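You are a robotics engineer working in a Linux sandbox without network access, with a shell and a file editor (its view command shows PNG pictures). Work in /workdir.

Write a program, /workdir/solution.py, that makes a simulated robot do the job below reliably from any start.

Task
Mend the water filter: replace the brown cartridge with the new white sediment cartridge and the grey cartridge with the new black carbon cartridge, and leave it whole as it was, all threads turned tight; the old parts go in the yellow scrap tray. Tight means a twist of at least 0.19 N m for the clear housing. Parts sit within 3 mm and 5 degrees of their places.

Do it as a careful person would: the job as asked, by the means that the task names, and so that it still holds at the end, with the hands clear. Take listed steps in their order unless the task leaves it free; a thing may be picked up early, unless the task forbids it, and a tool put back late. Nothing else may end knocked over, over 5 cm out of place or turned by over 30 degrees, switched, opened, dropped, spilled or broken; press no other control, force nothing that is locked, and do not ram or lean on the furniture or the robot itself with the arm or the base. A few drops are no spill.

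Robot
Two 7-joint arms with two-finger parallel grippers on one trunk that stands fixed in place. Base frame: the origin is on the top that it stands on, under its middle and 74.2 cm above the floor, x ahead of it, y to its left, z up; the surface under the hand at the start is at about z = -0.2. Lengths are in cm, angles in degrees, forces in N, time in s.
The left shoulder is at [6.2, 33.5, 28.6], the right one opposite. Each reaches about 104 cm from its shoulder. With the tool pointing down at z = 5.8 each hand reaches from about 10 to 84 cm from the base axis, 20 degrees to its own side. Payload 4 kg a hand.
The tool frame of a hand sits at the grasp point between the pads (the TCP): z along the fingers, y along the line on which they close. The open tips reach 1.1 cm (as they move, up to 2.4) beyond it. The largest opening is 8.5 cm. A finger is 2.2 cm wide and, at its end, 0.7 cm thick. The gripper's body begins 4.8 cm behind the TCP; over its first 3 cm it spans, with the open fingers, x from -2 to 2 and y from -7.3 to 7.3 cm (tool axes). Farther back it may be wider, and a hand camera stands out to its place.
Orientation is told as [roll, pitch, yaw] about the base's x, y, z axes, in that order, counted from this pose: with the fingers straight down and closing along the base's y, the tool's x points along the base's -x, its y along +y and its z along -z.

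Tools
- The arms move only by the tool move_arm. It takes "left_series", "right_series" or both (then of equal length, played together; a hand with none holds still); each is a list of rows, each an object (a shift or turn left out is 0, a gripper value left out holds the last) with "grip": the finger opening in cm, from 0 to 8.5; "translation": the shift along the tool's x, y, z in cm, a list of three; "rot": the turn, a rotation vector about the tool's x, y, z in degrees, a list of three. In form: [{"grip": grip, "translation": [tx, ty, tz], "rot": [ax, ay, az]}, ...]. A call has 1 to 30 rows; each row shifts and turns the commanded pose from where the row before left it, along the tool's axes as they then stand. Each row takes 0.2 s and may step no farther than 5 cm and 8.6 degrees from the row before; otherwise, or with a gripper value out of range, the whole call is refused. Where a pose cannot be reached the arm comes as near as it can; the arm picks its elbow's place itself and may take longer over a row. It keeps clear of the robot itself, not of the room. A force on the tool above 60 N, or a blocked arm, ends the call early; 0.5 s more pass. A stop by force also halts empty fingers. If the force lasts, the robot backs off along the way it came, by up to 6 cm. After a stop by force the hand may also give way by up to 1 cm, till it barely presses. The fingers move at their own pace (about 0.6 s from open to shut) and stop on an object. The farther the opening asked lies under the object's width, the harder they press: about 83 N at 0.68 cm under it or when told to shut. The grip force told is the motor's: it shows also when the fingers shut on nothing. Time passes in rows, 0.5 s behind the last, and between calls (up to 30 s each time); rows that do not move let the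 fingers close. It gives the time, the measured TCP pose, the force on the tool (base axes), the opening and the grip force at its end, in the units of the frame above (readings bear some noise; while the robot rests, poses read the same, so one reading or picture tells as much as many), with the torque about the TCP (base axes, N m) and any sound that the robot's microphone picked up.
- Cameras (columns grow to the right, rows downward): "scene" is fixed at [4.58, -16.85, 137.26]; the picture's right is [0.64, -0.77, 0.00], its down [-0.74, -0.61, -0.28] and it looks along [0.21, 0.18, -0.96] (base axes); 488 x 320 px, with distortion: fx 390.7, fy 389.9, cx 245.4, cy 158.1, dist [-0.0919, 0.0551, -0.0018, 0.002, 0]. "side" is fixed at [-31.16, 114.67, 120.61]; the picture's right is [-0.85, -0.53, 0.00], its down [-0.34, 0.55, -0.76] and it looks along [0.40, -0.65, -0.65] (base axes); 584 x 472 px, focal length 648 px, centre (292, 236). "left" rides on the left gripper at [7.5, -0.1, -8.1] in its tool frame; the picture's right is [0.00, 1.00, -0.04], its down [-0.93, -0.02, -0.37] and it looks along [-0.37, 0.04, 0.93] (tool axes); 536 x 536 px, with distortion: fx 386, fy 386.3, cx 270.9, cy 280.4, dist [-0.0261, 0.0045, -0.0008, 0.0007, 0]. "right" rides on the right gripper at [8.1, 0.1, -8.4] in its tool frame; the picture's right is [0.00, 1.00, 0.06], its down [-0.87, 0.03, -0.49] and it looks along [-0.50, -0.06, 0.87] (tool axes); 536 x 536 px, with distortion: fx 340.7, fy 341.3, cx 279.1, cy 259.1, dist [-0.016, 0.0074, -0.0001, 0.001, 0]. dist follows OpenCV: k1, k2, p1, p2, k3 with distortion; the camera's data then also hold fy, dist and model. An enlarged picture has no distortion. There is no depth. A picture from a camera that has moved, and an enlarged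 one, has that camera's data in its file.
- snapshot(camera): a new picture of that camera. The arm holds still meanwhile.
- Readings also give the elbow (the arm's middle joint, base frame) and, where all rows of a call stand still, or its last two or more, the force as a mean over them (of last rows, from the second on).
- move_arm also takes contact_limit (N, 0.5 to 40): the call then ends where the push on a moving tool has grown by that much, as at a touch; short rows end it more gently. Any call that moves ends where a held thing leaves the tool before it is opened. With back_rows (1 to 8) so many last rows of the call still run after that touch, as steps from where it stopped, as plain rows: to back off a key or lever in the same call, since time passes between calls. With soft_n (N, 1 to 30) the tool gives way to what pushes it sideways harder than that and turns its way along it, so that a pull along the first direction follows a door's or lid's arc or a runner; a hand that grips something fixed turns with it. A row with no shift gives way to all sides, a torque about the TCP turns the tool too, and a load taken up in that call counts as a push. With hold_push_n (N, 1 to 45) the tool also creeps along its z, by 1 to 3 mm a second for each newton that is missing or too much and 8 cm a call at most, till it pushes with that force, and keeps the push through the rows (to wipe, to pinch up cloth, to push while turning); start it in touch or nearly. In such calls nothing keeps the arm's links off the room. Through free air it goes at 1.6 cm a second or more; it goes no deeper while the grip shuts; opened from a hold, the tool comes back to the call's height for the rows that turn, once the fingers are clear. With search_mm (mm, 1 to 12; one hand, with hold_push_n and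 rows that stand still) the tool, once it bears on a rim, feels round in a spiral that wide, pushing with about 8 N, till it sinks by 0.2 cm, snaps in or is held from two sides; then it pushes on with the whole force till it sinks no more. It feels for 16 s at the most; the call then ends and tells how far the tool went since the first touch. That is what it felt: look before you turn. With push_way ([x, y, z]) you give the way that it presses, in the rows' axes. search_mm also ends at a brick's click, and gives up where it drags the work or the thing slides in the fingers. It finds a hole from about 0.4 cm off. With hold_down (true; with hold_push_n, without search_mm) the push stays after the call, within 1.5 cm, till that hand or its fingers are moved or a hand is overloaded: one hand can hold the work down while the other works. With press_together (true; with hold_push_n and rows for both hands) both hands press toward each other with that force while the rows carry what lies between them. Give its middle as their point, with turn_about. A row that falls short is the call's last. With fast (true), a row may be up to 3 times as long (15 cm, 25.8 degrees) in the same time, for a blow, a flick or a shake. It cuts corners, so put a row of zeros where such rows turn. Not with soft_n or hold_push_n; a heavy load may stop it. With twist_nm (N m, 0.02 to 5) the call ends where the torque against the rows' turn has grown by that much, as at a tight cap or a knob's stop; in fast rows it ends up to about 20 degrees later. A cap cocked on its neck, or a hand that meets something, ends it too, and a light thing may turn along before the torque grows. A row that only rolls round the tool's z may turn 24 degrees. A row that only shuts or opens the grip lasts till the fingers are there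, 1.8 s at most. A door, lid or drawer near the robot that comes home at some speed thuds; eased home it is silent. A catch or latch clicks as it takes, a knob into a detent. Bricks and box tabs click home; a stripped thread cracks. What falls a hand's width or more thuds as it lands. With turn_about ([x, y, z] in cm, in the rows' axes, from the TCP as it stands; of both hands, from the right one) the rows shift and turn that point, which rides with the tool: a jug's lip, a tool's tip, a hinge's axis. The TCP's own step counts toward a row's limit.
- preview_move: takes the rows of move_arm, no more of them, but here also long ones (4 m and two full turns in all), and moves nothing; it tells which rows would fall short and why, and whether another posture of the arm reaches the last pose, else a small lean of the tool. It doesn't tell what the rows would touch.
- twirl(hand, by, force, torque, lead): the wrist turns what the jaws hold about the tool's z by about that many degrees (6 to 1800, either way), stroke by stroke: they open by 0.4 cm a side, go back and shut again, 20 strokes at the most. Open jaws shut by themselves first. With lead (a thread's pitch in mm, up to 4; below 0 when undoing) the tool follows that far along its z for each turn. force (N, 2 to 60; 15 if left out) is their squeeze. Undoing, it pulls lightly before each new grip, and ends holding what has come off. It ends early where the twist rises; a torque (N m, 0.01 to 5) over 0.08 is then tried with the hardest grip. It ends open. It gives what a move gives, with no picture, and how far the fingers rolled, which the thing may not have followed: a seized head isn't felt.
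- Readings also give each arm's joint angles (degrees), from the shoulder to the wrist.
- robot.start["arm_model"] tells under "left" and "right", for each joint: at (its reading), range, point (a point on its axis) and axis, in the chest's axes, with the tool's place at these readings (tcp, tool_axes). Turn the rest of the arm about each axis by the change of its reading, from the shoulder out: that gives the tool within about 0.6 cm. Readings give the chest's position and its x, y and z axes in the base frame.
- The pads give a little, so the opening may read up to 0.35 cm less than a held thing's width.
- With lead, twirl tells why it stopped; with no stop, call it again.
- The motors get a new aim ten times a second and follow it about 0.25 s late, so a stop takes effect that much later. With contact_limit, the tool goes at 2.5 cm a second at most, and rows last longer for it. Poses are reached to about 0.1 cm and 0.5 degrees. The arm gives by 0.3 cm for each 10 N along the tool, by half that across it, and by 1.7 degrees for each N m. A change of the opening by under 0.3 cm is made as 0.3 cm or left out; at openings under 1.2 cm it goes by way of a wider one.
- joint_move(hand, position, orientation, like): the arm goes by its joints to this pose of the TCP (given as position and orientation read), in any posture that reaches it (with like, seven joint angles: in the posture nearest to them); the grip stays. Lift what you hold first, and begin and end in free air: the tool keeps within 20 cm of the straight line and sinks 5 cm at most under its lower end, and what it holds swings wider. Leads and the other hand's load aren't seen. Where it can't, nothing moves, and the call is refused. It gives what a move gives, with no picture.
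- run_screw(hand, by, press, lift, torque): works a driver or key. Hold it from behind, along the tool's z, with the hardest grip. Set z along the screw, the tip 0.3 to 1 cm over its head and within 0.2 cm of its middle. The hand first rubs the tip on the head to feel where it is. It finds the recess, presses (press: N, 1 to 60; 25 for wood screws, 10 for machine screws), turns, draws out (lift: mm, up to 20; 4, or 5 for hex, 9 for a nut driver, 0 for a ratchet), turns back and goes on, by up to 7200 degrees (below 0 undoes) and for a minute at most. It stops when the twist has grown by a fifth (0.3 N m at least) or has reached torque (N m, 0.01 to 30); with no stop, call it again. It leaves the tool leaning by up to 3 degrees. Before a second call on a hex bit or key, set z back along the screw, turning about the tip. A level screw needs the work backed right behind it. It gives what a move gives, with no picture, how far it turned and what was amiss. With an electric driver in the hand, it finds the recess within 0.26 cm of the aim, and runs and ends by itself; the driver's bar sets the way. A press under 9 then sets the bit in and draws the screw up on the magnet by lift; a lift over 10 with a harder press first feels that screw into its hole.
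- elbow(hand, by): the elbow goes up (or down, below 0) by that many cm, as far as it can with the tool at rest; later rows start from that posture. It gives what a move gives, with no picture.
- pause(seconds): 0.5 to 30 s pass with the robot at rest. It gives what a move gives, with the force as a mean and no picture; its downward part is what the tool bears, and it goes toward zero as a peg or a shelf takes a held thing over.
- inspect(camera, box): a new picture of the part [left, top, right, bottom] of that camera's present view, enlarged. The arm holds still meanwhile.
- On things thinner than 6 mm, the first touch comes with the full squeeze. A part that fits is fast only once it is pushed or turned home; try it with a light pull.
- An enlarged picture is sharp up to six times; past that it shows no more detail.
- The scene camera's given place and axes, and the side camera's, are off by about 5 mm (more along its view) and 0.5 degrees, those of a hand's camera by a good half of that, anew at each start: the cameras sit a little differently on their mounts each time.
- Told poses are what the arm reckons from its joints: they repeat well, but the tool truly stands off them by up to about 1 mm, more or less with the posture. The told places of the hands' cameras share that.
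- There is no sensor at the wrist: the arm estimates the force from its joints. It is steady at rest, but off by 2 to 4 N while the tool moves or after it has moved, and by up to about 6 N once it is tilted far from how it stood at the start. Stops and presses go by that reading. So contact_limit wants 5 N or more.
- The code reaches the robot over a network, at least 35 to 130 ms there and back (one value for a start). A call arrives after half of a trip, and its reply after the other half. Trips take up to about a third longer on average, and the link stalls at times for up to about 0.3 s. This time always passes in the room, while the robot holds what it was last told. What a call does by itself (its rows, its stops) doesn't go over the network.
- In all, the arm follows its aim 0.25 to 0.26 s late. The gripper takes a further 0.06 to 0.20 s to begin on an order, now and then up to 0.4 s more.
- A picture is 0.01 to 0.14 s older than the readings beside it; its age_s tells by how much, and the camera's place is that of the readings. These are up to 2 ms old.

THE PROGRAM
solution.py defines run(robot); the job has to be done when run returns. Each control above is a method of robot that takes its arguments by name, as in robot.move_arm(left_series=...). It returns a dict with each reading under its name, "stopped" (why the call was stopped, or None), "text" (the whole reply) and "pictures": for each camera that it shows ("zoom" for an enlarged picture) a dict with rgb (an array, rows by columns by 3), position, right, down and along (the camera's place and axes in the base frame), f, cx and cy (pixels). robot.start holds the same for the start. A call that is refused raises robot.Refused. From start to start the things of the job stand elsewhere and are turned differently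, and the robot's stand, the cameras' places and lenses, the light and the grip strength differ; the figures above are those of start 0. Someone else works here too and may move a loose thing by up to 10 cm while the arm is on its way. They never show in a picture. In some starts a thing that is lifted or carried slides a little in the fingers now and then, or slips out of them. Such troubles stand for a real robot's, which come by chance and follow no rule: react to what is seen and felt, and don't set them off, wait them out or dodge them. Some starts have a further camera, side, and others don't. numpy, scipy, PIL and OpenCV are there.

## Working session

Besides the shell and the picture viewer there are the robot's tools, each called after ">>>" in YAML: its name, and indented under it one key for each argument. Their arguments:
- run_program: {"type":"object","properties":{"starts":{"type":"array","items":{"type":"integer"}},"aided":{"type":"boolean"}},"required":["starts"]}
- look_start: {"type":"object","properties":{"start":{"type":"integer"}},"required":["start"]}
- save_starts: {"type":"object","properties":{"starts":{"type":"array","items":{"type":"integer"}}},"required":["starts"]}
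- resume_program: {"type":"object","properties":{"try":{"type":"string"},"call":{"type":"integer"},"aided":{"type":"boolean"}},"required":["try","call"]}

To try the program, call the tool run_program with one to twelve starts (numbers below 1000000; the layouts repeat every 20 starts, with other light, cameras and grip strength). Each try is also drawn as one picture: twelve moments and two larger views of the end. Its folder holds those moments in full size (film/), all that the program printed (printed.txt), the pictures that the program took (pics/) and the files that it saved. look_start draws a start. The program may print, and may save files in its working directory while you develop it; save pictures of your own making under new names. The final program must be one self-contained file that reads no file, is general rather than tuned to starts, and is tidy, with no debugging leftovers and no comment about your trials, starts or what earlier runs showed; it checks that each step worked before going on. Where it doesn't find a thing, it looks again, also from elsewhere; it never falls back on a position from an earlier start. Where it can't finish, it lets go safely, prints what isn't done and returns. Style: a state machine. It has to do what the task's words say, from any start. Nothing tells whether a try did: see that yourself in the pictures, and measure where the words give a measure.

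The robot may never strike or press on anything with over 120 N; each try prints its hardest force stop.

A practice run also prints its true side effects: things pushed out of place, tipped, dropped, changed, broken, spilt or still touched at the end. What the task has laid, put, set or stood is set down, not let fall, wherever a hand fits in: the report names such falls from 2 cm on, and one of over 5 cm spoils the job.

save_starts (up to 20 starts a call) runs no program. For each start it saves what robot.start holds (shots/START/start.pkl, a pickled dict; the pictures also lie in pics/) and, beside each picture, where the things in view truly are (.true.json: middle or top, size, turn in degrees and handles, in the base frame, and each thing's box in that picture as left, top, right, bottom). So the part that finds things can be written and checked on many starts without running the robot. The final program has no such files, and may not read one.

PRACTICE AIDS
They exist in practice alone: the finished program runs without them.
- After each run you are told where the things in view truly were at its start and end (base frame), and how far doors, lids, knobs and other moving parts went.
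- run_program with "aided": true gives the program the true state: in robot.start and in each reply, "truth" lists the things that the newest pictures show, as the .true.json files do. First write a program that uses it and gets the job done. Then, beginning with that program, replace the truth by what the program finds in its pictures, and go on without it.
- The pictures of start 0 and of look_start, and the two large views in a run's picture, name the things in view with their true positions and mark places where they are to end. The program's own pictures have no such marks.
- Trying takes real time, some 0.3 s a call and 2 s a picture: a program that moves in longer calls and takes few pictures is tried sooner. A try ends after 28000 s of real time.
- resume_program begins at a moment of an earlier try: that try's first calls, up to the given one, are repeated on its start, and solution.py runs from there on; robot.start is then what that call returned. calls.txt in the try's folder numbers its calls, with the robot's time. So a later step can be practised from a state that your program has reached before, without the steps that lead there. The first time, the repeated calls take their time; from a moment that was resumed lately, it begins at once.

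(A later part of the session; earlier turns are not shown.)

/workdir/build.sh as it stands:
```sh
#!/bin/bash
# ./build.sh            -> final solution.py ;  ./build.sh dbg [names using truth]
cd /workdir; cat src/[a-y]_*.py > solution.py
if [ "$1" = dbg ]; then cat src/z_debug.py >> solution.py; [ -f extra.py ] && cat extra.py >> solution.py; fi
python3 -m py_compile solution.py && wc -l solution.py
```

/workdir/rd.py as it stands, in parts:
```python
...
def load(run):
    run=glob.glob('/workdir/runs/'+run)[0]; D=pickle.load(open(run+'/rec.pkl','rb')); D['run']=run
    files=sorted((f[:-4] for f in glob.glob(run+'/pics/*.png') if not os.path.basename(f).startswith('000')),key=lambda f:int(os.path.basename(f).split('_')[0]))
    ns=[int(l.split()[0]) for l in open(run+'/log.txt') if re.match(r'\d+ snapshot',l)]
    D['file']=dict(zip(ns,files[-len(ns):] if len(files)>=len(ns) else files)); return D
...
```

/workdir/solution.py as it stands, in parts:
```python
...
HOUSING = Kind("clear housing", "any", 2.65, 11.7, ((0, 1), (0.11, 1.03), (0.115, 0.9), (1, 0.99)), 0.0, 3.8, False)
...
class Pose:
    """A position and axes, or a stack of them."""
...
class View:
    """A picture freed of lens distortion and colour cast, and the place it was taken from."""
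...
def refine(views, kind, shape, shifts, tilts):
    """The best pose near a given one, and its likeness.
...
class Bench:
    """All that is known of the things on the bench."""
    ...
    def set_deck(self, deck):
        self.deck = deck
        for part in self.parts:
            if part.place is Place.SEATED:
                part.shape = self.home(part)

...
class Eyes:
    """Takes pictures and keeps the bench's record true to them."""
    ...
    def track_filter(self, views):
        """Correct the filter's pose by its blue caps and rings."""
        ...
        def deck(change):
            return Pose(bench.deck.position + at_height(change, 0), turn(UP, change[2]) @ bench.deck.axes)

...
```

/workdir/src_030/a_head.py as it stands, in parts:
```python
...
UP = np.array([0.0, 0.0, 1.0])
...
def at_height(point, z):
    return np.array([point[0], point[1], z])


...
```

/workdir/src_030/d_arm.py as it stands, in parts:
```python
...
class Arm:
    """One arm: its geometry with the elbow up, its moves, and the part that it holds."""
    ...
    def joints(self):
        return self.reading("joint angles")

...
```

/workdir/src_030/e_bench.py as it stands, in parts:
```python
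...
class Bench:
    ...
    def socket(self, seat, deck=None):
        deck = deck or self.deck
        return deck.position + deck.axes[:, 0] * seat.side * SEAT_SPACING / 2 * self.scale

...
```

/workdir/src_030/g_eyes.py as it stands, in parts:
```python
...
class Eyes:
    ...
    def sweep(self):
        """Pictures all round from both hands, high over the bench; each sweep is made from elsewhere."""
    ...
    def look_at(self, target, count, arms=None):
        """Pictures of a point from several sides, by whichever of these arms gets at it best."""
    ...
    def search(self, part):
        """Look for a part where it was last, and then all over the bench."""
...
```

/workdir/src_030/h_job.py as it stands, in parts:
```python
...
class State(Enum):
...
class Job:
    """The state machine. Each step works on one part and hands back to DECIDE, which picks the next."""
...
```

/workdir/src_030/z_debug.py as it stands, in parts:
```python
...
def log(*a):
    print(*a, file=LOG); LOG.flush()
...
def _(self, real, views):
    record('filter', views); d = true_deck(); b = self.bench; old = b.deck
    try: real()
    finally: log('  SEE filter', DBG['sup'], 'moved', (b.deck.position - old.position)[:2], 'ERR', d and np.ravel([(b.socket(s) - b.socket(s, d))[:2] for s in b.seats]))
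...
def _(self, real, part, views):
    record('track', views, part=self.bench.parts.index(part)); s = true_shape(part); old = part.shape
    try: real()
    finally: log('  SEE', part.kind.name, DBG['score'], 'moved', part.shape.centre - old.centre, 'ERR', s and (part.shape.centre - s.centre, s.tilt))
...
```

```bash
cd /workdir && cat src/c_find.py
```

```text
# ---------------------------------------------------------------- finding things

def grid(centre, reach, step):
    span = np.arange(-reach, reach + step / 2, step)
    return np.asarray(centre, float) + np.array([(x, y, 0.0) for x in span for y in span])


def colour_share(views, colour, points):
    """The mean amount of a colour at each point over the views that show it, and their number."""
    values, shown = map(np.array, zip(*(view.look_up(colour, points) for view in views)))
    return (values * shown).sum(0) / np.maximum(shown.sum(0), 1), shown.sum(0)


def contrast(view, colour, inside, outside):
    """For stacks of point pairs across an outline: how much more colour lies inside, and the share in view."""
    (inner, inner_shown), (outer, outer_shown) = view.look_up(colour, inside), view.look_up(colour, outside)
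    shown = inner_shown & outer_shown
    step = np.clip((inner - outer) / 0.3, -1, 1)
    return (step * shown).sum(-1) / np.maximum(shown.sum(-1), 1), shown.mean(-1)


def pooled(contrasts):
    """One score from several views; an outline that is hardly in view scores low."""
    scores, shares = map(np.array, zip(*contrasts))
    weights = shares ** 2
    return (scores * weights).sum(0) / (weights.sum(0) + 0.3)


def outline_score(views, colour, shape):
    return pooled(contrast(view, colour, shape.outline(view.origin, -0.35, 7), shape.outline(view.origin, 0.5, 7))
                  for view in views)


def best_poses(views, colour, radius, height, centres, most):
    """The best few distinct upright cylinders of a colour about these centres, each with its score."""
    probes = centres[:, None] + 0.8 * radius * turn(UP, np.arange(0, 360, 90))[..., 0]
    centres = centres[colour_share(views, colour, probes)[0].mean(1) > 0.12]
    scores = outline_score(views, colour, Cylinder(centres, UP, radius, height)) if len(centres) else np.zeros(1)
    found = []
    while len(found) < most and scores.max() > 0.1:
        best = int(np.argmax(scores))
        found.append((float(scores[best]), Cylinder(centres[best], UP, radius, height)))
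        scores[np.linalg.norm(centres - centres[best], axis=1) < 2 * radius] = 0
    return found


def edge_match(view, kind, shapes, blur, count):
    """How well the sides and rims of a stack of parts lie on a picture's edges, and the share of them in view."""
    centre, axis = (np.float32(v @ view.axes)[:, None] for v in (shapes.centre - view.origin, shapes.axis))
    radius, height = float(shapes.radius), float(shapes.height)
    rise = -np.sum(centre * axis, -1, keepdims=True)
    across = 1e-4 - centre - rise * axis
    facing = unit(across)
    sideways = np.cross(axis, facing)
    grazing = np.minimum(radius / np.linalg.norm(across, axis=-1, keepdims=True), 0.999)
    angle = np.linspace(0, 2 * np.pi, count, endpoint=False, dtype=np.float32)[:, None]
    outward, around = (np.cos(a) * facing + np.sin(a) * sideways for a in (angle, angle + np.pi / 2))
    lines = []
    for level, size in kind.rims:
        visible = (0 < level < 1) | (rise * (2 * level - 1) > height / 2) | ((size > 0.8) & (np.cos(angle) > grazing))
        lines.append((centre + (level - 0.5) * height * axis + size * radius * outward, around * visible))
    run = np.linspace(-0.4, 0.4, 1 + round(count * height / radius / 10), dtype=np.float32)[:, None]
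    for side in (-1, 1):
        flank = grazing * facing + side * np.sqrt(1 - grazing ** 2) * sideways
        points = centre + run * height * axis + radius * flank
        lines.append((points, np.broadcast_to(axis, points.shape)))
    points, tangents = (np.concatenate(column, 1) for column in zip(*lines))
    rays = points[..., :2] / np.maximum(points[..., 2:], 0.1)
    x, y = np.moveaxis(tangents[..., :2] - rays * tangents[..., 2:], -1, 0)
    pixels, length = rays * np.float32(view.focal) + np.float32(view.middle), np.hypot(x, y) + 1e-6
    spread = min(round(blur * view.focal[0] / np.median(np.linalg.norm(centre, axis=-1))), 6)
    edges, shown = view.sample(view.edges(spread), pixels), view.shows(pixels)
    match = (edges[..., 0] * (y * y - x * x) - edges[..., 1] * 2 * x * y) / length
    starts = np.cumsum([0] + [points.shape[1] for points, _ in lines[:-1]])
    matched, in_view = (np.add.reduceat(values * shown, starts, 1) for values in (match, length))
    # Averaging the lines' roots rates a fair match of all lines over a perfect match of some.
    score = (np.sqrt(np.maximum(matched * in_view, 0)).sum(1) / (in_view.sum(1) + 1e-3)) ** 2
    return score, in_view.sum(1) / length.sum(1)


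def likeness(views, kind, shapes, blur, count=12):
    """How much each pose of a stack looks like a part of this kind, from 0 to about 1."""
    matches = np.zeros((len(views), 2, len(shapes.centre)))
    for match, view in zip(matches, views):
        near = np.flatnonzero(np.abs(view.project(shapes.centre) / view.middle - 1).max(1) < 1.2)
        for chunk in np.array_split(near, 1 + len(near) // 4000) if len(near) else ():
            some = replace(shapes, centre=shapes.centre[chunk], axis=shapes.axis[chunk])
            amount, shown = view.look_up(kind.colour, some.outline(view.origin, -0.5, 2))
            match[:, chunk] = edge_match(view, kind, some, blur, count)
            match[0, chunk] *= ramp((amount * shown).sum(1) / np.maximum(shown.sum(1), 1), 0.05, 0.45)
    return pooled(matches)


def refine(views, kind, shape, shifts, tilts):
    """The best pose near a given one, and its likeness.

    The rows of `shifts` and `tilts` span how far the centre and the axis are expected to be off.
    """
    spans = np.array([[*shift, 0, 0, 0] for shift in shifts] + [[0, 0, 0, *tilt] for tilt in tilts])
    random = np.random.default_rng(0)

    def poses(changes):
        offsets = changes @ spans
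        return replace(shape, centre=shape.centre + offsets[..., :3], axis=unit(shape.axis + offsets[..., 3:]))

    change, spread = np.zeros(len(spans)), np.eye(len(spans))
    for blur in np.geomspace(0.3, 0.05, 12):
        trials = random.multivariate_normal(change, spread, 50 * len(spans))
        scores = likeness(views, kind, poses(trials), blur, 24) - 0.004 * np.sum(trials ** 2, 1)
        best = trials[np.argsort(-scores)[:len(trials) // 8]]
        change, spread = best.mean(0), 0.7 * np.cov(best.T) + 0.3 * spread
    return float(likeness(views, kind, poses(change[None]), 0.06, 24)[0]), poses(change)


def refine_level(views, kind, shape):
    """As `refine`, for a part that keeps its slope."""
    return refine(views, kind, shape, 0.5 * np.eye(3), [] if shape.upright else [0.1 * np.cross(UP, shape.axis)])


def resting_axes(kind):
    """The ways in which a part may stand or lie."""
    lying = turn(UP, np.arange(0, 180, 12))[..., 0]
    axes = np.vstack([UP, lying])
    return axes if kind.reversible else np.vstack([axes, -axes])


def find_part(views, kind, model, ground, taken, most=10):
    """The likeliest pose of a part that rests on one of the ground points, clear of all that is `taken`."""
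    def free(shape):
        return min(thing.distance(shape.core).min() for thing in taken) > 0.5 * min(model.radius, model.height / 2)

    centres, axes, promising = [], [], {}
    for axis in resting_axes(kind):
        rise = round(replace(model, axis=axis).rise, 2)
        if rise not in promising:
            points = ground + UP * rise
            points = points[np.min([thing.distance(points) for thing in taken], 0) > 0.5]
            share, seen = colour_share(views, kind.colour, points)
            promising[rise] = points[np.argsort(-share * np.minimum(seen, 2))]
        centres.append(promising[rise][:2000 if axis[2] == 0 else 12000])
        axes.append(np.tile(axis, (len(centres[-1]), 1)))
    stack = replace(model, centre=np.concatenate(centres), axis=np.concatenate(axes))
    scores = likeness(views, kind, stack, 0.3, 10)
    options = []
    for _ in range(most):
        index = int(np.argmax(scores))
        guess = replace(model, centre=stack.centre[index], axis=stack.axis[index])
        alike = np.abs(stack.axis @ guess.axis) if kind.reversible else stack.axis @ guess.axis
        scores[(np.linalg.norm(stack.centre - guess.centre, axis=1) < 2) & (alike > 0.8)] = -1
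        options.append(refine_level(views, kind, guess))
    options.sort(key=lambda option: -option[0])
    for _, level in [option for option in options if not option[1].upright][:2]:
        for slope in (-0.5, -0.2, 0.2, 0.5):
            guess = replace(level, axis=unit(level.axis + slope * UP))
            tilts = [0.2 * UP, 0.1 * np.cross(UP, level.axis)]
            score, shape = refine(views, kind, guess, np.diag([0.5, 0.5, 0.9]), tilts)
            options.append((score - 0.06, shape))
    return max((option for option in options if free(option[1])), key=lambda option: option[0], default=(0.0, None))


def find_edges(view, colour, curve, reach):
    """Where a colour ends, sought across a closed curve: the pixels, their normals and weights."""
    pixels = view.project(curve)
    tangents = unit(np.roll(pixels, -1, 0) - np.roll(pixels, 1, 0))
    normals = tangents[:, ::-1] * [1, -1]
    normals *= np.sign(np.sum(normals * (pixels - pixels.mean(0))))
    span = max(3.0, reach * view.focal[0] / np.linalg.norm(curve.mean(0) - view.origin))
    offsets = np.arange(-round(span) - 4, round(span) + 4.25, 0.5)
    lines = pixels[:, None] + offsets[:, None] * normals[:, None]
    amount, rgb, shown = view.sample(view.colour(colour), lines), view.sample(view.rgb, lines), view.shows(lines)
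    offsets = offsets[4:-4]
    fall = (amount[:, :-8] - amount[:, 8:]) * (shown[:, :-8] & shown[:, 8:])
    rough = np.argmax(fall * np.exp(-0.5 * (offsets / span) ** 2), 1)
    change = np.linalg.norm(rgb[:, 2:-6] - rgb[:, 6:-2], axis=-1)
    change *= np.abs(offsets - offsets[rough, None]) <= 2
    peak = np.maximum(change - 0.7 * change.max(1, keepdims=True), 0) + 1e-9
    exact = (peak * offsets).sum(1) / peak.sum(1)
    weights = ramp(fall[np.arange(len(fall)), rough], 0.04, 0.25) * view.shows(pixels)
    return pixels + exact[:, None] * normals, normals, weights


def fit_curves(curves, spreads, reaches=(0.7, 0.4, 0.2, 0.15)):
    """Shift a model until its curves lie on the pictures' edges.

    `curves(change)` lists (view, colour, closed curve); `spreads` tells how far each entry of the
    change is expected to go. Returns the change and the share of the visible curves found.
    """
    spreads = np.asarray(spreads, float)
    change = np.zeros(len(spreads))
    for reach in reaches:
        edges = [find_edges(view, colour, curve, reach) for view, colour, curve in curves(change)]
        weights = np.concatenate([weight for _, _, weight in edges])

        def misses(trial):
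            return np.concatenate([np.sum((view.project(curve) - pixels) * normals, 1)
                                   for (view, _, curve), (pixels, normals, _) in zip(curves(trial), edges)])

        def residuals(trial):
            miss, softness = misses(trial), 4 * reach
            softened = np.sign(miss) * softness * np.sqrt(np.log1p((miss / softness) ** 2))
            return np.concatenate([weights * softened, trial / spreads])

        change = least_squares(residuals, change, x_scale=spreads, diff_step=None, max_nfev=12).x
    shown = sum(view.shows(view.project(curve)).sum() for view, _, curve in curves(change))
    return change, float(np.sum((weights > 0.3) & (np.abs(misses(change)) < 2)) / max(shown, 12))


def pair_up(options):
    """The best of some pairs of scored blue shapes that are spaced like the filter's seats, or None."""
    pairs = [(one + other, a, b) for (one, a), (other, b) in options if 8.8 < level_distance(a.centre, b.centre) < 13]
    return max(pairs, key=lambda pair: pair[0])[1:] if pairs else None


def find_seated_caps(views):
    """The two blue caps inside the housings, or None."""
    places = grid([42, 0, 0], 36, 0.6)
    centres = np.concatenate([places + UP * z for z in np.arange(13.0, 17.6, 0.75)])
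    found = [option for option in best_poses(views, "blue", 1.6, 2.0, centres, most=6) if option[0] > 0.35]
    return pair_up((a, b) for a, b in combinations(found, 2) if abs(a[1].centre[2] - b[1].centre[2]) < 1.6)


def fit_seated_caps(views, caps, mounts=()):
    """Refine both caps' places together, and with them the errors of the given camera mounts."""
    known = [mount.copy() for mount in mounts]

    def shapes(change):
        for index, mount in enumerate(mounts):
            mount[:] = known[index] + change[6 + 6 * index:12 + 6 * index]
        z = np.mean([cap.centre[2] for cap in caps]) + change[4]
        centres = [at_height(cap.centre[:2] + change[2 * i:2 * i + 2], z) for i, cap in enumerate(caps)]
        scale = level_distance(*centres) / SEAT_SPACING
        return [Cylinder(centre, UP, CAP.radius * scale + change[5], CAP.height * scale) for centre in centres]

    def curves(change):
        return [(view, "blue", cap.outline(view.origin)) for cap in shapes(change) for view in views]

    change, support = fit_curves(curves, [0.6] * 5 + [0.05] + [0.3] * 6 * len(mounts))
    return shapes(change), support


def find_tray(views, floor, around, reach):
    """The yellow tray as a box, or None."""
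    rim = floor + TRAY_HEIGHT
    run = np.linspace(-0.8, 0.8, 7)
    square = np.array([point for t in run for point in ((t, -1, 0), (t, 1, 0), (-1, t, 0), (1, t, 0))])
    centres = grid(at_height(around, rim - 0.5), reach, 0.7)
    share, seen = colour_share(views, "yellow", centres[:, None] + grid(np.zeros(3), 6, 3))
    centres = centres[np.argsort(-np.sum(share ** 2 * (seen > 0), 1))[:1000]]
    best = (0.35, None, None)
    for yaw in range(0, 90, 5):
        edge = square @ turn(UP, yaw).T
        inside, outside = (centres[:, None] + edge * (TRAY_SIDE / 2 + margin) for margin in (-0.8, 1.0))
        scores = pooled(contrast(view, "yellow", inside, outside) for view in views)
        if scores.max() > best[0]:
            best = (scores.max(), centres[scores > scores.max() - 0.02].mean(0), yaw)
    _, centre, yaw = best
    if centre is None:
        return None

    def tray(change):
        return Box(at_height(centre, floor + TRAY_HEIGHT / 2) + change[:3], turn(UP, yaw + change[3]),
                   np.array([TRAY_SIDE + change[4], TRAY_SIDE + change[5], TRAY_HEIGHT]))

    change, support = fit_curves(lambda change: [(view, "yellow", tray(change).contour(view.origin)) for view in views],
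                                 [1, 1, 0.1, 5, 1.5, 1.5], (1.3, 0.7, 0.4, 0.25))
    return tray(change) if support > 0.4 else None


def find_leaflet(views, table, deck, shoulders):
    """The leaning leaflet and the wall behind it as boxes, or None."""
    slope = np.array([LEAFLET_LEAN, 0, LEAFLET_HEIGHT])
    half = LEAFLET_WIDTH / 2
    inside = [slope * 0.03 + (0, y, 0) for y in np.linspace(1 - half, half - 1, 16)]
    outside = [(-0.8, y, 0) for y in np.linspace(1 - half, half - 1, 16)]
    for side, share in product((-1, 1), np.linspace(0.04, 0.5, 8)):
        inside.append(slope * share + (0, side * (half - 0.8), 0))
        outside.append(slope * share + (0, side * (half + 0.8), 0))
    shifts = np.array(list(product(np.arange(4, 24, 0.8), np.arange(-16, 16, 0.8), [0])))
    best = (0.3, None, None)
    for side, skew in product((90, -90), range(-32, 33, 2)):
        axes = turn(UP, bearing(deck.axes[:, 0]) + side + skew)
        feet = at_height(deck.position, table) + shifts @ axes.T
        inner, outer = (feet[:, None] + np.array(points) @ axes.T for points in (inside, outside))
        scores = pooled(contrast(view, "white", inner, outer) for view in views)
        if scores.max() > best[0]:
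            best = (scores.max(), feet[np.argmax(scores)], axes)
    if best[1] is None:
        return None
    foot, axes = best[1:]
    sheet = axes @ turn(ACROSS, np.degrees(np.arctan2(LEAFLET_LEAN, LEAFLET_HEIGHT)))
    wall = max(LEAFLET_DEPTH, *((shoulder - foot) @ axes[:, 0] + 9.5 for shoulder in shoulders))
    return [Box(foot + axes @ slope / 2 + sheet[:, 0], sheet, (3, LEAFLET_WIDTH + 1, np.linalg.norm(slope) + 1)),
            Box(foot + axes[:, 0] * (wall + 20), axes, (40, 300, 300))]


def find_clear_ground(views, deck, board):
    """Points of the board, and of the table beside it, with plain ground all round them."""
    reach = 50
    points = grid(at_height(deck.position, board - BOARD_THICKNESS / 2), reach, 1.0)
    pixels = [view.project(points) for view in views]
    logs = np.log1p([view.sample(view.rgb, place) for view, place in zip(views, pixels)])
    hidden = ~np.array([view.shows(place) for view, place in zip(views, pixels)])
    tints = np.ma.array(logs - 0.8 * logs.mean(-1, keepdims=True), mask=np.repeat(hidden[..., None], 3, -1))
    tints = np.ma.median(tints, 0).filled(9)
    off_base = np.linalg.norm(points - deck.position, axis=1)
    seen, grey = ~hidden.all(0), np.ptp(tints, axis=1) < 0.2
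    on_board = np.linalg.norm(tints - np.median(tints[seen & grey & (off_base < 20)], 0), axis=1) < 0.16
    on_table = np.linalg.norm(tints - np.median(tints[seen & ~on_board], 0), axis=1) < 0.2
    disc = cv2.getStructuringElement(cv2.MORPH_ELLIPSE, (9, 9))
    spots = []
    for ground, level in ((on_board & (off_base < 40), board), (on_table & ~on_board, board - BOARD_THICKNESS)):
        clear = cv2.erode(ground.reshape(2 * reach + 1, -1).astype(np.uint8), disc, borderValue=0).ravel() > 0
        spots.append(points[clear & (points[:, 0] > 15)] * [1, 1, 0] + UP * level)
    return np.concatenate(spots)
```

```bash
cd /workdir && python - <<'E'
import glob,re,cv2,numpy as np
fs=sorted(glob.glob('runs/031_start3058/pics/*.png'),key=lambda f:int(re.search(r'/(\d+)_[a-z]+\.png',f)[1]))
ns=[int(re.search(r'/(\d+)_[a-z]+\.png',f)[1]) for f in fs]
print([ (n,f.split('_')[-1][0]) for n,f in zip(ns,fs) if 95<n<260])
sel=[f for n,f in zip(ns,fs) if 100<=n<260][:9]
ims=[]
for f in sel:
    im=cv2.resize(cv2.imread(f),(430,430)); cv2.putText(im,f.split('/')[-1],(5,20),0,0.6,(0,0,255),2); ims.append(im)
cv2.imwrite('view/s3058.png',np.vstack([np.hstack(ims[i:i+3]) for i in range(0,9,3)]))
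E
```

```text
[(100, 'l'), (104, 'l'), (149, 'r'), (151, 'r'), (154, 'r'), (156, 'r'), (158, 'r'), (161, 'r'), (163, 'r'), (165, 'r'), (168, 'l'), (170, 'l'), (172, 'l'), (174, 'l'), (175, 's'), (180, 'l'), (182, 'l'), (184, 'l'), (190, 'r'), (192, 'r'), (194, 'r'), (198, 'r'), (200, 'r'), (202, 'r'), (219, 'l'), (225, 'l'), (228, 'l'), (230, 'l'), (233, 'l'), (237, 'l'), (240, 'l'), (242, 'l'), (244, 'r'), (248, 'r'), (251, 'r'), (253, 'r'), (254, 's')]
```

View /workdir/view/s3058.png

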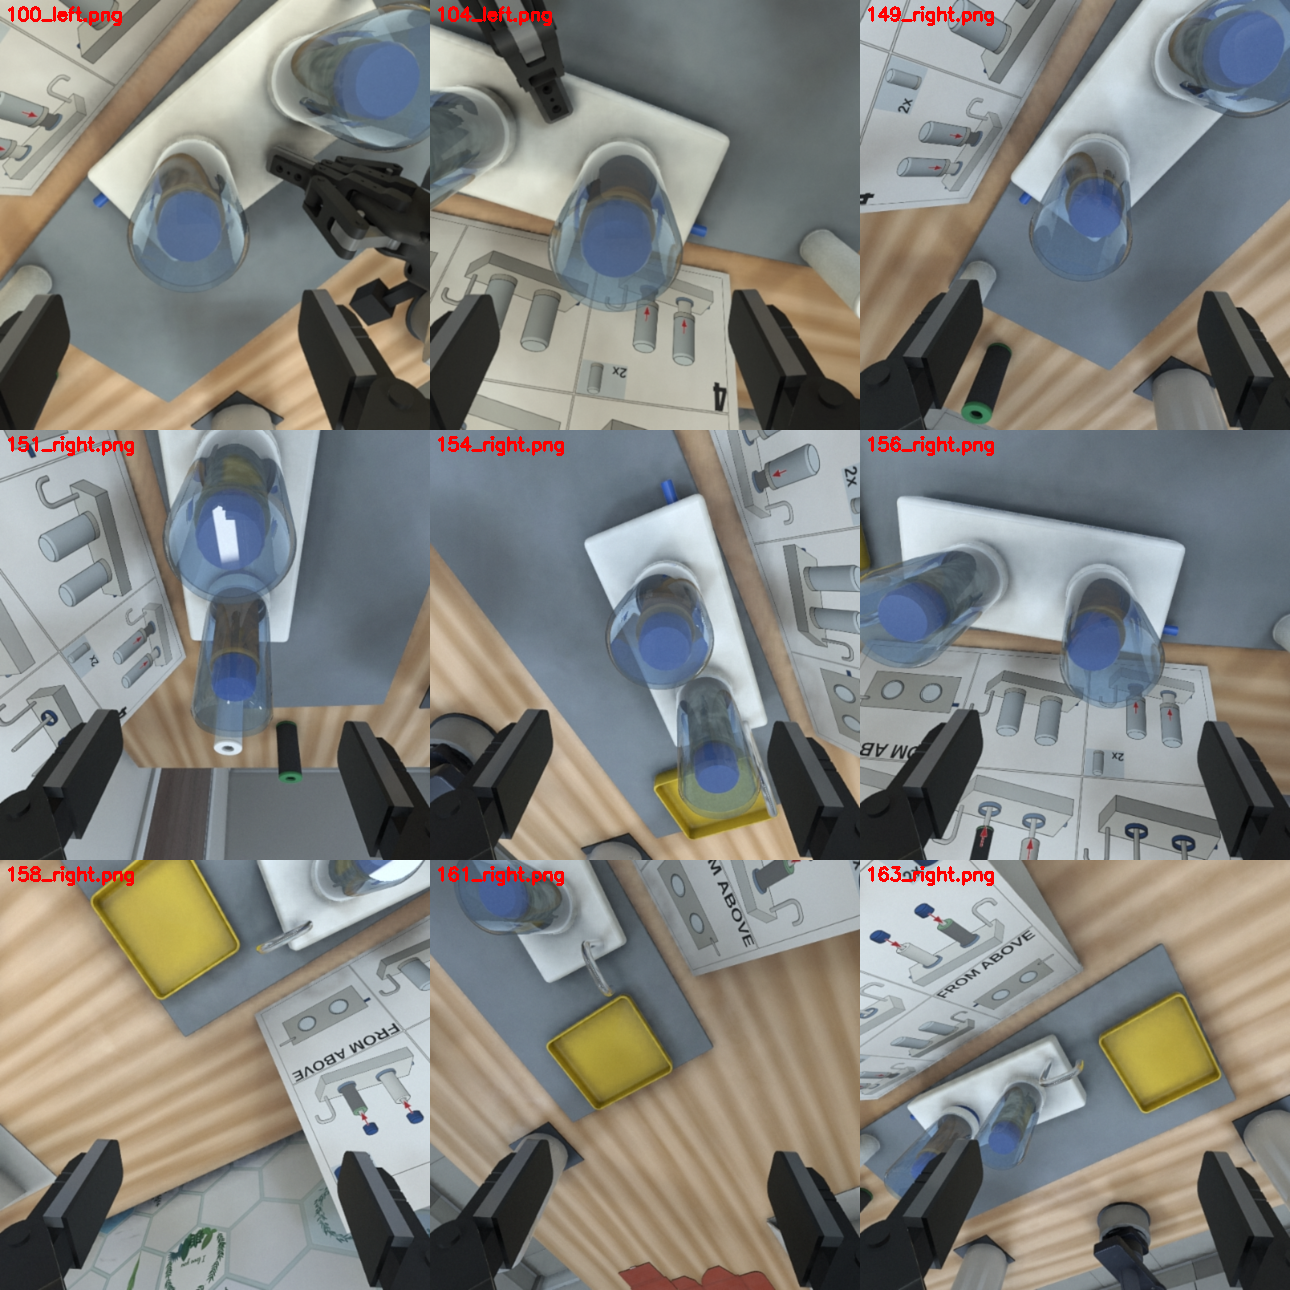

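```bash
cd /workdir && cat src/b_view.py | head -75; cat runs/031_start3058/pics/149_right.json; echo; cat t39.py | head -40
```

```text
# ---------------------------------------------------------------- pictures

MAP_STEPS = 1000


def packed(values):
    """A map of small numbers as integers, to save memory."""
    return np.round(values * MAP_STEPS).astype(np.int16)


def ramp(value, low, high):
    return np.clip((value - low) / (high - low), 0, 1)


def fingertip(opening):
    """How far the fingertips reach beyond the TCP."""
    return float(np.sqrt(5.715 ** 2 - (opening / 2 - 0.49) ** 2) - 3.25)


class View:
    """A picture freed of lens distortion and colour cast, and the place it was taken from."""

    def __init__(self, picture, mount=None):
        self.focal = np.array([picture["f"], picture.get("fy", picture["f"])])
        self.middle = np.array([picture["cx"], picture["cy"]]) - 0.5
        lens = np.array([[self.focal[0], 0, self.middle[0]], [0, self.focal[1], self.middle[1]], [0, 0, 1]])
        distortion = np.asarray(picture.get("dist", np.zeros(5)), float)
        rgb = cv2.undistort(np.asarray(picture["rgb"], np.float32) + 8, lens, distortion)
        self.shown = cv2.erode((rgb.min(-1) > 7).astype(np.uint8), np.ones((5, 5)), borderValue=0)
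        self.rgb = np.maximum(cv2.GaussianBlur(rgb, (0, 0), 0.8), 8)
        cast = np.zeros(3, np.float32)
        pixels = np.log(self.rgb[::4, ::4]).reshape(-1, 3)
        for spread in (0.35, 0.2, 0.15):
            grey = pixels[(np.ptp(pixels - cast, axis=1) < spread) & (pixels.mean(1) > 4.3)]
            if len(grey) > 300:
                cast = np.median(grey - grey.mean(1, keepdims=True), 0)
        self.rgb /= np.exp(cast)
        self.told_origin = np.asarray(picture["position"], float)
        self.told_axes = np.column_stack([picture["right"], picture["down"], picture["along"]])
        self.mount = np.zeros(6) if mount is None else mount
        self._colours, self._edges = {}, {}

    @property
    def origin(self):
        return self.told_origin + self.told_axes @ self.mount[:3]

    @property
    def axes(self):
        return self.told_axes @ cv2.Rodrigues(np.radians(self.mount[3:]))[0]

    def project(self, points):
        local = (points - self.origin) @ self.axes
        return local[..., :2] / np.maximum(local[..., 2:], 0.1) * self.focal + self.middle

    def sample(self, image, pixels):
        """The values of a picture, or of a packed map, at these pixels."""
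        flat = np.clip(pixels, -9, 9999).reshape(-1, 2).astype(np.float32)
        padded = np.concatenate([flat, np.zeros((256 - len(flat) % 256, 2), np.float32)])
        values = cv2.remap(image, padded.reshape(-1, 256, 2), None, cv2.INTER_LINEAR)
        if image.dtype == np.int16:
            values = values / np.float32(MAP_STEPS)
        return values.reshape(len(padded), -1)[:len(flat)].reshape(pixels.shape[:-1] + image.shape[2:])

    def shows(self, pixels):
        return self.sample(self.shown, pixels) > 0

    def look_up(self, colour, points):
        """How much of a colour there is at these points, and whether they are in view."""
        pixels = self.project(points)
        return self.sample(self.colour(colour), pixels), self.shows(pixels)

    def hide_balls(self, balls):
        for centre, radius in zip(balls.centres, balls.radii):
            depth = (centre - self.origin) @ self.axes[:, 2]
            if depth > radius + 2:
{"position": [41.83, 0.17, 34.22], "right": [-0.855, -0.5163, -0.0497], "down": [-0.4853, 0.7624, 0.4279], "along": [-0.1831, 0.39, -0.9024], "f": 386.6, "cx": 284.1, "cy": 268.7, "fy": 386.2, "dist": [-0.0234, 0.0175, 0.0012, -0.0009, 0], "model": "radial", "age_s": 0.045}
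from sim import *
J=go(31,0.03,1); P=J.pilot; part=J.part; shape=part.shape
leans,yaws=np.array(list(product(range(-50,51,10),range(0,360,15)))).T; axes=tool_axes(yaws,leans)
poses=Pose(shape.centre+UP*(shape.rise+1.2)-axes[...,2]*fingertip(0),axes)
for arm in J.arms: why(J,arm,poses,0,J.bench.things([part]),(0,4,10),2)
cv2.imwrite('view/t30.png',plot(J))
```

```bash
cd /workdir && cat > extra.py <<'E'

_step2 = Job.step
def step2(self, st):
    if st is State.FIND:
        log('JOINTS', [(a.side, a.joints) for a in self.arms])
    if DBG['n'] > 330 or open('log.txt').read().count('REFUSED') > 3: return State.DONE
    return _step2(self, st)
Job.step = step2
E
./build.sh dbg; cat extra_forced.py | head -70
```

```text
2292 solution.py
# force the rarely used steps once
_decide = Job.decide
FORCED = set()
def decide(self):
    st = _decide(self)
    p = self.part
    if st in (State.STAND, State.FIT) and p.place is Place.LOOSE and p.kind not in FORCED and (st is State.STAND or p.kind is CAP):
        FORCED.add(p.kind); self.moved_apart |= {(p, o) for o in self.bench.parts}
        log('FORCED FREE', p.shape.centre, p.shape.axis, 'way', self.pilot.way_out(p))
        return State.FREE
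    return st
Job.decide = decide
```

>>> run_program:
  starts: [3058]
  aided: true

```text
start 3058: the program ran to its end; ended at 829 s after 342 calls; force stops 0; side effects: none; picture: runs/032_start3058/film.png
truly, at the start (base frame, cm): white sediment cartridge middle [42.4, 29.3, 5.7], turned -113.0 degrees; black carbon cartridge middle [34.0, 42.8, 4.7], turned 18.0 degrees; blue end cap middle [37.9, 7.2, 16.0], turned -98.0 degrees; clear housing middle [37.9, 7.2, 11.6], turned -98.0 degrees; blue end cap middle [36.3, -4.2, 16.0], turned -98.0 degrees; clear housing middle [36.3, -4.2, 11.8], turned 151.0 degrees; brown cartridge middle [37.9, 7.2, 9.9], turned -98.0 degrees; grey cartridge middle [36.3, -4.2, 9.9], turned -98.0 degrees; scrap top [29.6, -23.7, 1.1], turned 88.0 degrees; water filter base middle [36.9, 0.3, 8.6], turned -98.0 degrees; water filter leaflet middle [56.5, -0.3, 13.0], turned -93.0 degrees; yellow scrap tray middle [29.6, -23.7, 1.9], turned 88.0 degrees; grey board middle [30.5, 2.1, 0.2], turned -92.0 degrees
truly, at the end (base frame, cm): white sediment cartridge middle [38.1, 7.3, 9.9], turned -157.0 degrees; black carbon cartridge middle [34.0, 42.8, 4.7], turned 18.0 degrees; blue end cap middle [51.2, 37.5, 0.8], turned 22.0 degrees; clear housing middle [33.0, 21.6, 7.4], turned 41.0 degrees; blue end cap middle [47.1, -32.3, 0.8], turned 169.0 degrees; clear housing middle [25.2, 11.5, 7.4], turned -1.0 degrees; brown cartridge middle [26.2, -20.7, 6.1], turned -141.0 degrees; grey cartridge middle [36.4, -4.1, 9.9], turned -98.0 degrees; scrap top [29.6, -23.6, 1.1], turned 88.0 degrees; water filter base middle [37.0, 0.4, 8.6], turned -98.0 degrees; water filter leaflet middle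 [56.5, -0.3, 13.0], turned -93.0 degrees; grey board middle [30.6, 2.1, 0.2], turned -92.0 degrees; yellow scrap tray middle [29.6, -23.6, 1.9], turned 88.0 degrees
UNSCREW: there is no room to turn the housing
UNSCREW: there is no room to turn the housing
real 1143 calls 342
```

```bash
cd /workdir && mv extra.py extra_stop.py && ./build.sh && cmp solution.py solution_final_030.py && awk 'NR>=160 && NR<=400 {printf "%s:%.0f:%s ", $1,$2-p,substr($4,1,2)} {p=$2}' runs/031_start3058/calls.txt; echo; cat > t41.py <<'E'
import json,pickle,cv2,sys
from solution import *
np.set_printoptions(precision=2,suppress=True,linewidth=200)
R=pickle.load(open('runs/032_start3058/rec.pkl','rb'))
st=R['rec'][3]['state']; print(st['deck'],st['scale'],st['mounts'])
def V(name):
    p=json.load(open(f'runs/031_start3058/pics/{name}.json')); p['rgb']=cv2.imread(f'runs/031_start3058/pics/{name}.png')[:,:,::-1]
    return View(p,st['mounts'][name.split('_')[1]])
b=Bench(); b.scale=st['scale']; b.set_deck(Pose(**st['deck']))
views=[V(n) for n in ('149_right','151_right','154_right','156_right')]
E=Eyes(None,b,None); h=b.seats[0].housing
for step in (0,1):
    home=b.home(h)
    s,sh=refine(views,HOUSING,home,np.diag([0.1,0.1,0.7]),[]); print('upright',round(s,2),sh.centre-home.centre)
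    s,sh=refine(views,HOUSING,home,np.diag([0.3,0.3,0.7]),0.05*np.eye(3)[:2]); print('tilt',round(s,2),sh.centre-home.centre,sh.axis,'foot',sh.foot-home.foot,'top',sh.top-home.top)
    old=b.deck; E.track_filter(views); print('deck',b.deck.position-old.position)
E
python t41.py
```

```text
2159 solution.py
160:11:mo 161:1:jo 162:0:sn 163:7:jo 164:0:sn 165:4:jo 166:0:sn 167:11:jo 168:5:jo 169:5:jo 170:1:mo 171:4:jo 172:5:jo 173:0:sn 174:3:jo 175:3:jo 176:3:jo 177:4:jo 178:0:sn 179:6:jo 180:3:jo 181:0:sn 182:2:jo 183:0:sn 184:8:jo 185:4:jo 186:0:sn 187:9:jo 188:4:jo 189:0:sn 190:5:jo 191:2:jo 192:0:sn 193:5:jo 194:0:sn 195:9:jo 196:0:sn 197:5:jo 198:1:jo 199:0:sn 200:4:jo 201:2:jo 202:0:sn 203:5:jo 204:0:sn 205:0:sn 206:13:jo 207:3:jo 208:1:mo 209:2:jo 210:3:jo 211:3:jo 212:2:jo 213:0:sn 214:7:jo 215:0:sn 216:3:jo 217:2:jo 218:0:sn 219:12:mo 220:4:jo 221:4:jo 222:4:jo 223:3:jo 224:3:jo 225:0:sn 226:2:jo 227:1:mo 228:2:jo 229:2:jo 230:0:sn 231:2:jo 232:0:sn 233:8:jo 234:0:sn 235:2:jo 236:0:sn 237:9:jo 238:7:jo 239:0:sn 240:7:jo 241:2:jo 242:0:sn 243:5:jo 244:0:sn 245:4:jo 246:3:jo 247:0:sn 248:4:jo 249:5:jo 250:0:sn 251:6:jo 252:0:sn 253:4:jo 254:2:jo 255:0:sn 256:6:jo 257:0:sn 258:0:sn 259:15:jo 260:3:jo 261:1:mo 262:4:jo 263:0:sn 264:3:jo 265:0:sn 266:3:jo 267:0:sn 268:12:mo 269:5:jo 270:6:jo 271:0:sn 272:2:jo 273:2:jo 274:0:sn 275:3:jo 276:0:sn 277:12:mo 278:2:jo 279:2:jo 280:4:jo 281:0:sn 282:3:jo 283:5:jo 284:1:jo 285:0:sn 286:6:jo 287:3:jo 288:0:sn 289:5:mo 290:4:jo 291:4:jo 292:4:jo 293:4:jo 294:0:sn 295:2:jo 296:3:jo 297:0:sn 298:7:jo 299:2:jo 300:0:sn 301:2:jo 302:2:jo 303:0:sn 304:7:jo 305:6:jo 306:0:sn 307:7:jo 308:4:jo 309:0:sn 310:6:jo 311:0:sn 312:2:jo 313:6:jo 314:0:sn 315:1:jo 316:7:jo 317:0:sn 318:5:jo 319:1:jo 320:0:sn 321:2:jo 322:4:jo 323:0:sn 324:2:jo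 325:6:jo 326:0:sn 327:0:sn 328:15:jo 329:1:jo 330:1:mo 331:4:jo 332:5:jo 333:0:sn 334:7:jo 335:2:jo 336:0:sn 337:2:jo 338:0:sn 339:14:jo 340:5:jo 341:6:jo 342:2:jo 343:1:mo 344:2:jo 345:0:sn 346:2:jo 347:2:jo 348:0:sn 349:2:jo 350:6:jo 351:0:sn 352:12:mo 353:6:jo 354:5:jo 355:0:sn 356:3:jo 357:2:jo 358:0:sn 359:5:jo 360:2:jo 361:0:sn 362:5:mo 363:3:jo 364:5:jo 365:0:sn 366:2:jo 367:2:jo 368:0:sn 369:8:jo 370:0:sn 371:2:jo 372:0:sn 373:9:jo 374:0:sn 375:6:jo 376:4:jo 377:0:sn 378:3:jo 379:3:jo 380:0:sn 381:3:jo 382:8:jo 383:0:sn 384:2:jo 385:5:jo 386:0:sn 387:5:jo 388:1:jo 389:0:sn 390:4:jo 391:5:jo 392:0:sn 393:5:jo 394:0:sn 395:0:sn 396:17:jo 397:1:mo 398:9:jo 399:7:jo 400:0:sn 
{'position': array([37.08,  1.53,  4.92]), 'axes': array([[-0.14,  0.99,  0.  ],
       [-0.99, -0.14,  0.  ],
       [ 0.  ,  0.  ,  1.  ]])} 1.1383369038593103 {'left': array([ 0.07, -0.19,  0.46,  0.01, -0.02,  0.33]), 'right': array([ 0.08,  0.04, -0.04,  0.08,  0.21, -0.26])}
upright 0.17 [0.09 0.13 0.57]
tilt 0.24 [0.12 0.63 0.6 ] [0.02 0.07 1.  ] foot [-0.04  0.2   0.61] top [0.29 1.07 0.58]
deck [ 0.   -0.03  0.  ]
upright 0.17 [0.09 0.15 0.57]
tilt 0.24 [0.12 0.66 0.58] [0.03 0.07 1.  ] foot [-0.05  0.22  0.59] top [0.29 1.1  0.56]
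deck [0. 0. 0.]
```

```bash
cd /workdir && cat > extra.py <<'E'

_swing = Arm.swing
def swing(self, start, end):
    try: _swing(self, start, end)
    except Refusal:
        other = DBG['job'].pilot.other(self)
        log('SWING', self.side, 'at', self.joints.tolist(), 'from', np.round(start).tolist(), 'to', np.round(end).tolist(), 'other', other.joints.tolist())
        raise
Arm.swing = swing
def decide(self):
    if self.fitter is None: return State.SURVEY
    eyes, bench = self.eyes, self.bench
    eyes.view = lambda arm: None
    rnd = np.random.default_rng(1)
    for i in range(9):
        self.pilot.variety = 4.0 * min(i, 4)
        log('ROUND', i)
        try:
            log('look'); eyes.look_at(at_height(bench.socket(bench.seats[0]), bench.board + 3), 4)
            log('sweep'); eyes.sweep()
            for k in range(2):
                p = bench.spots[rnd.integers(len(bench.spots))] + UP * 5
                log('lead', p); eyes.look_at(p, 3)
        except Setback as s:
            print(i, s)
    return State.DONE
Job.decide = decide
E
./build.sh dbg
```

```text
2311 solution.py
```

>>> run_program:
  starts: [3058,3030,3042]
  aided: true

```text
start 3058: the program ran to its end; ended at 1285 s after 356 calls; force stops 0; side effects: none; picture: runs/033_start3058/film.png
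truly, at the start (base frame, cm): white sediment cartridge middle [42.4, 29.3, 5.7], turned -113.0 degrees; black carbon cartridge middle [34.0, 42.8, 4.7], turned 18.0 degrees; blue end cap middle [37.9, 7.2, 16.0], turned -98.0 degrees; clear housing middle [37.9, 7.2, 11.6], turned -98.0 degrees; blue end cap middle [36.3, -4.2, 16.0], turned -98.0 degrees; clear housing middle [36.3, -4.2, 11.8], turned 151.0 degrees; brown cartridge middle [37.9, 7.2, 9.9], turned -98.0 degrees; grey cartridge middle [36.3, -4.2, 9.9], turned -98.0 degrees; scrap top [29.6, -23.7, 1.1], turned 88.0 degrees; water filter base middle [36.9, 0.3, 8.6], turned -98.0 degrees; water filter leaflet middle [56.5, -0.3, 13.0], turned -93.0 degrees; yellow scrap tray middle [29.6, -23.7, 1.9], turned 88.0 degrees; grey board middle [30.5, 2.1, 0.2], turned -92.0 degrees
truly, at the end (base frame, cm): white sediment cartridge middle [42.4, 29.3, 5.7], turned -113.0 degrees; black carbon cartridge middle [34.0, 42.8, 4.7], turned 18.0 degrees; blue end cap middle [37.9, 7.2, 16.0], turned -98.0 degrees; clear housing middle [37.9, 7.2, 11.6], turned -98.0 degrees; blue end cap middle [36.3, -4.2, 16.0], turned -98.0 degrees; clear housing middle [36.3, -4.2, 11.8], turned 151.0 degrees; brown cartridge middle [37.9, 7.2, 9.9], turned -98.0 degrees; grey cartridge middle [36.3, -4.2, 9.9], turned -98.0 degrees; scrap top [29.6, -23.7, 1.1], turned 88.0 degrees; yellow scrap tray middle [29.6, -23.7, 1.9], turned 88.0 degrees
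truly, parts that move: red gift box left inner wall turns from 90 (shut) to 0 (open) degrees: -0 at the start, -0 to -0 on the way, -0 at the end; red gift box left back ear turns from 90 (shut) to 0 (open) degrees: 0 at the start, 0 to 0 on the way, 0 at the end; red gift box left outer wall turns from 90 (shut) to 0 (open) degrees: -0 at the start, -0 to -0 on the way, -0 at the end
real 779 calls 356

start 3030: the program ran to its end; ended at 1263 s after 352 calls; force stops 0; side effects: none; picture: runs/033_start3030/film.png
truly, at the start (base frame, cm): white sediment cartridge middle [19.8, -2.6, 4.8], turned -137.0 degrees; black carbon cartridge middle [23.1, 11.6, 4.8], turned 44.0 degrees; blue end cap middle [42.9, 4.1, 14.1], turned 3.0 degrees; clear housing middle [42.9, 4.1, 10.0], turned 3.0 degrees; blue end cap middle [53.3, 4.8, 14.1], turned 3.0 degrees; clear housing middle [53.3, 4.8, 10.0], turned 3.0 degrees; brown cartridge middle [42.9, 4.1, 8.6], turned 3.0 degrees; grey cartridge middle [53.3, 4.8, 8.6], turned 3.0 degrees; scrap top [75.5, -3.6, 0.7], turned -22.0 degrees; water filter leaflet middle [51.5, 24.5, 12.5], turned -8.0 degrees; water filter base middle [49.2, 4.5, 7.3], turned 3.0 degrees; grey board middle [49.9, -1.9, -0.2], turned -7.0 degrees
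truly, at the end (base frame, cm): white sediment cartridge middle [19.8, -2.6, 4.8], turned -137.0 degrees; black carbon cartridge middle [23.1, 11.6, 4.8], turned 44.0 degrees; blue end cap middle [42.9, 4.1, 14.1], turned 3.0 degrees; clear housing middle [42.9, 4.1, 10.0], turned 3.0 degrees; blue end cap middle [53.3, 4.8, 14.1], turned 3.0 degrees; clear housing middle [53.3, 4.8, 10.0], turned 3.0 degrees; brown cartridge middle [42.9, 4.1, 8.6], turned 3.0 degrees; grey cartridge middle [53.3, 4.8, 8.6], turned 3.0 degrees; scrap top [75.5, -3.6, 0.7], turned -22.0 degrees; water filter leaflet middle [51.5, 24.5, 12.5], turned -8.0 degrees; water filter base middle [49.2, 4.5, 7.3], turned 3.0 degrees; grey board middle [49.9, -1.9, -0.2], turned -7.0 degrees; yellow scrap tray middle [75.5, -3.6, 1.6], turned -22.0 degrees
real 795 calls 352

start 3042: the program ran to its end; ended at 1235 s after 345 calls; force stops 0; side effects: none; picture: runs/033_start3042/film.png
truly, at the start (base frame, cm): white sediment cartridge middle [49.9, 30.6, 4.7], turned -167.0 degrees; black carbon cartridge middle [38.3, 20.8, 5.7], turned 11.0 degrees; blue end cap middle [39.9, -0.8, 15.4], turned -87.0 degrees; clear housing middle [39.9, -0.8, 11.2], turned -87.0 degrees; blue end cap middle [40.5, -11.7, 15.4], turned -87.0 degrees; clear housing middle [40.5, -11.7, 11.2], turned -45.0 degrees; brown cartridge middle [39.9, -0.8, 9.6], turned -87.0 degrees; grey cartridge middle [40.5, -11.7, 9.6], turned -87.0 degrees; scrap top [33.8, -33.2, 1.3], turned 97.0 degrees; yellow scrap tray middle [33.8, -33.2, 2.3], turned 97.0 degrees; water filter base middle [40.3, -7.4, 8.4], turned -87.0 degrees; water filter leaflet middle [59.9, -6.9, 13.2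], turned -86.0 degrees; grey board middle [33.5, -8.0, 0.4], turned -86.0 degrees
truly, at the end (base frame, cm): white sediment cartridge middle [49.9, 30.6, 4.7], turned -167.0 degrees; black carbon cartridge middle [38.3, 20.8, 5.7], turned 11.0 degrees; blue end cap middle [39.9, -0.8, 15.4], turned -87.0 degrees; clear housing middle [39.9, -0.8, 11.2], turned -87.0 degrees; blue end cap middle [40.5, -11.7, 15.4], turned -87.0 degrees; clear housing middle [40.5, -11.7, 11.2], turned -45.0 degrees; brown cartridge middle [39.9, -0.8, 9.6], turned -87.0 degrees; grey cartridge middle [40.5, -11.7, 9.6], turned -87.0 degrees; scrap top [33.8, -33.2, 1.3], turned 97.0 degrees; yellow scrap tray middle [33.8, -33.2, 2.3], turned 97.0 degrees; red gift box left inner wall middle [12.3, -85.1, 0.1], turned to -0.0 degrees (shut 90.0, open 0.0)
truly, parts that move: red gift box left inner wall turns from 90 (shut) to 0 (open) degrees: -0 at the start, -0 to -0 on the way, -0 at the end; red gift box left wall top turns from 90 (shut) to 0 (open) degrees: -0 at the start, -0 to -0 on the way, -0 at the end; red gift box left back ear turns from 90 (shut) to 0 (open) degrees: 0 at the start, 0 to 0 on the way, 0 at the end; red gift box left outer wall turns from 90 (shut) to 0 (open) degrees: -0 at the start, -0 to -0 on the way, -0 at the end; red gift box left lid wing turns from 90 (shut) to 0 (open) degrees: 0 at the start, 0 to 0 on the way, 0 at the end
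real 755 calls 345
```

```bash
cd /workdir && mv extra.py extra_looks.py && ./build.sh && grep -c REFUSED runs/033*/log.txt; python - <<'E'
import glob,re,json,numpy as np
np.set_printoptions(precision=0,suppress=True)
fs=sorted(glob.glob('runs/031_start3058/pics/*.json'),key=lambda f:int(re.search(r'/(\d+)_[a-z]+\.json',f)[1]))[4:]
calls=[int(l.split()[0]) for l in open('runs/031_start3058/calls.txt') if 'snapshot' in l]
print(len(fs),len(calls))
out=[]
for c,f in zip(calls,fs):
    if 142<c<575:
        p=json.load(open(f)); pos=np.array(p['position'])
        if abs(pos[2]-45.2)<0.6 or pos[2]>100: 
            out.append('s'); continue
        out.append(f"{c}{f.split('_')[-1][0]}{pos.round().astype(int).tolist()}".replace(' ',''))
print(' '.join(out))
E
```

```text
2159 solution.py
runs/033_start3030/log.txt:0
runs/033_start3042/log.txt:0
runs/033_start3058/log.txt:0
273 273
146l[37,19,34] 148l[45,9,34] 150l[51,22,31] 155r[-13,-22,34] 157r[-19,-10,31] 159r[-3,-14,34] 162r[1,-11,34] 164r[-12,-18,34] 166r[-17,-6,31] 173l[34,1,34] 178l[20,8,31] 181l[45,7,34] 183l[52,18,31] s s s s s s s s s 213r[-12,-18,34] 215r[1,-12,34] 218r[13,-13,31] 225r[-6,20,34] 230r[46,4,34] 232r[47,-9,31] 234r[37,15,34] 236r[24,19,31] s s s s s s s s s 263l[63,31,36] 265l[48,35,37] 267l[57,45,37] 271l[47,13,31] 274l[55,29,37] 276l[63,16,36] 281l[40,-22,31] 285l[41,-10,31] 288l[28,-16,27] 294l[31,5,34] 297l[21,14,31] 300l[43,2,34] 303l[41,-10,31] s s s s s s s s s 333r[4,-21,34] 336r[-8,-14,34] 338r[-21,-15,31] 345l[40,51,34] 348l[49,42,31] 351l[31,42,34] 355l[56,27,37] 358l[48,11,31] 361l[37,1,27] 365l[31,5,34] 368l[21,14,31] 370l[43,2,34] 372l[41,-10,31] s s s s s s s s s 400r[4,-21,34] 403r[-7,-11,34] 406r[-21,-18,31] 409r[-22,-12,31] 411r[-10,-18,34] 417r[10,-1,38] 422r[-15,15,34] 427r[42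,14,34] 430r[30,7,34] 433r[24,-5,31] 436r[24,19,31] s s s s s s s s s 466l[47,13,31] 470l[55,29,37] 473l[63,16,36] 477l[39,-16,31] 480l[54,-14,36] 483l[48,0,37] 487l[32,42,34] 490l[20,38,31] 493l[41,51,34] 497l[36,0,34] 499l[24,-4,31] 501l[45,9,34] 504l[47,22,31] s s s s s s s s s 532r[-12,-22,34] 534r[-18,-10,31] 537r[-2,-14,34] 545l[38,54,34] 548l[36,67,31] 550l[26,52,34] 554l[59,11,36] 559l[45,11,37] 562l[49,-1,37] 565l[44,12,34] 567l[35,25,31] 570l[39,0,34] 572l[29,-8,31]
```

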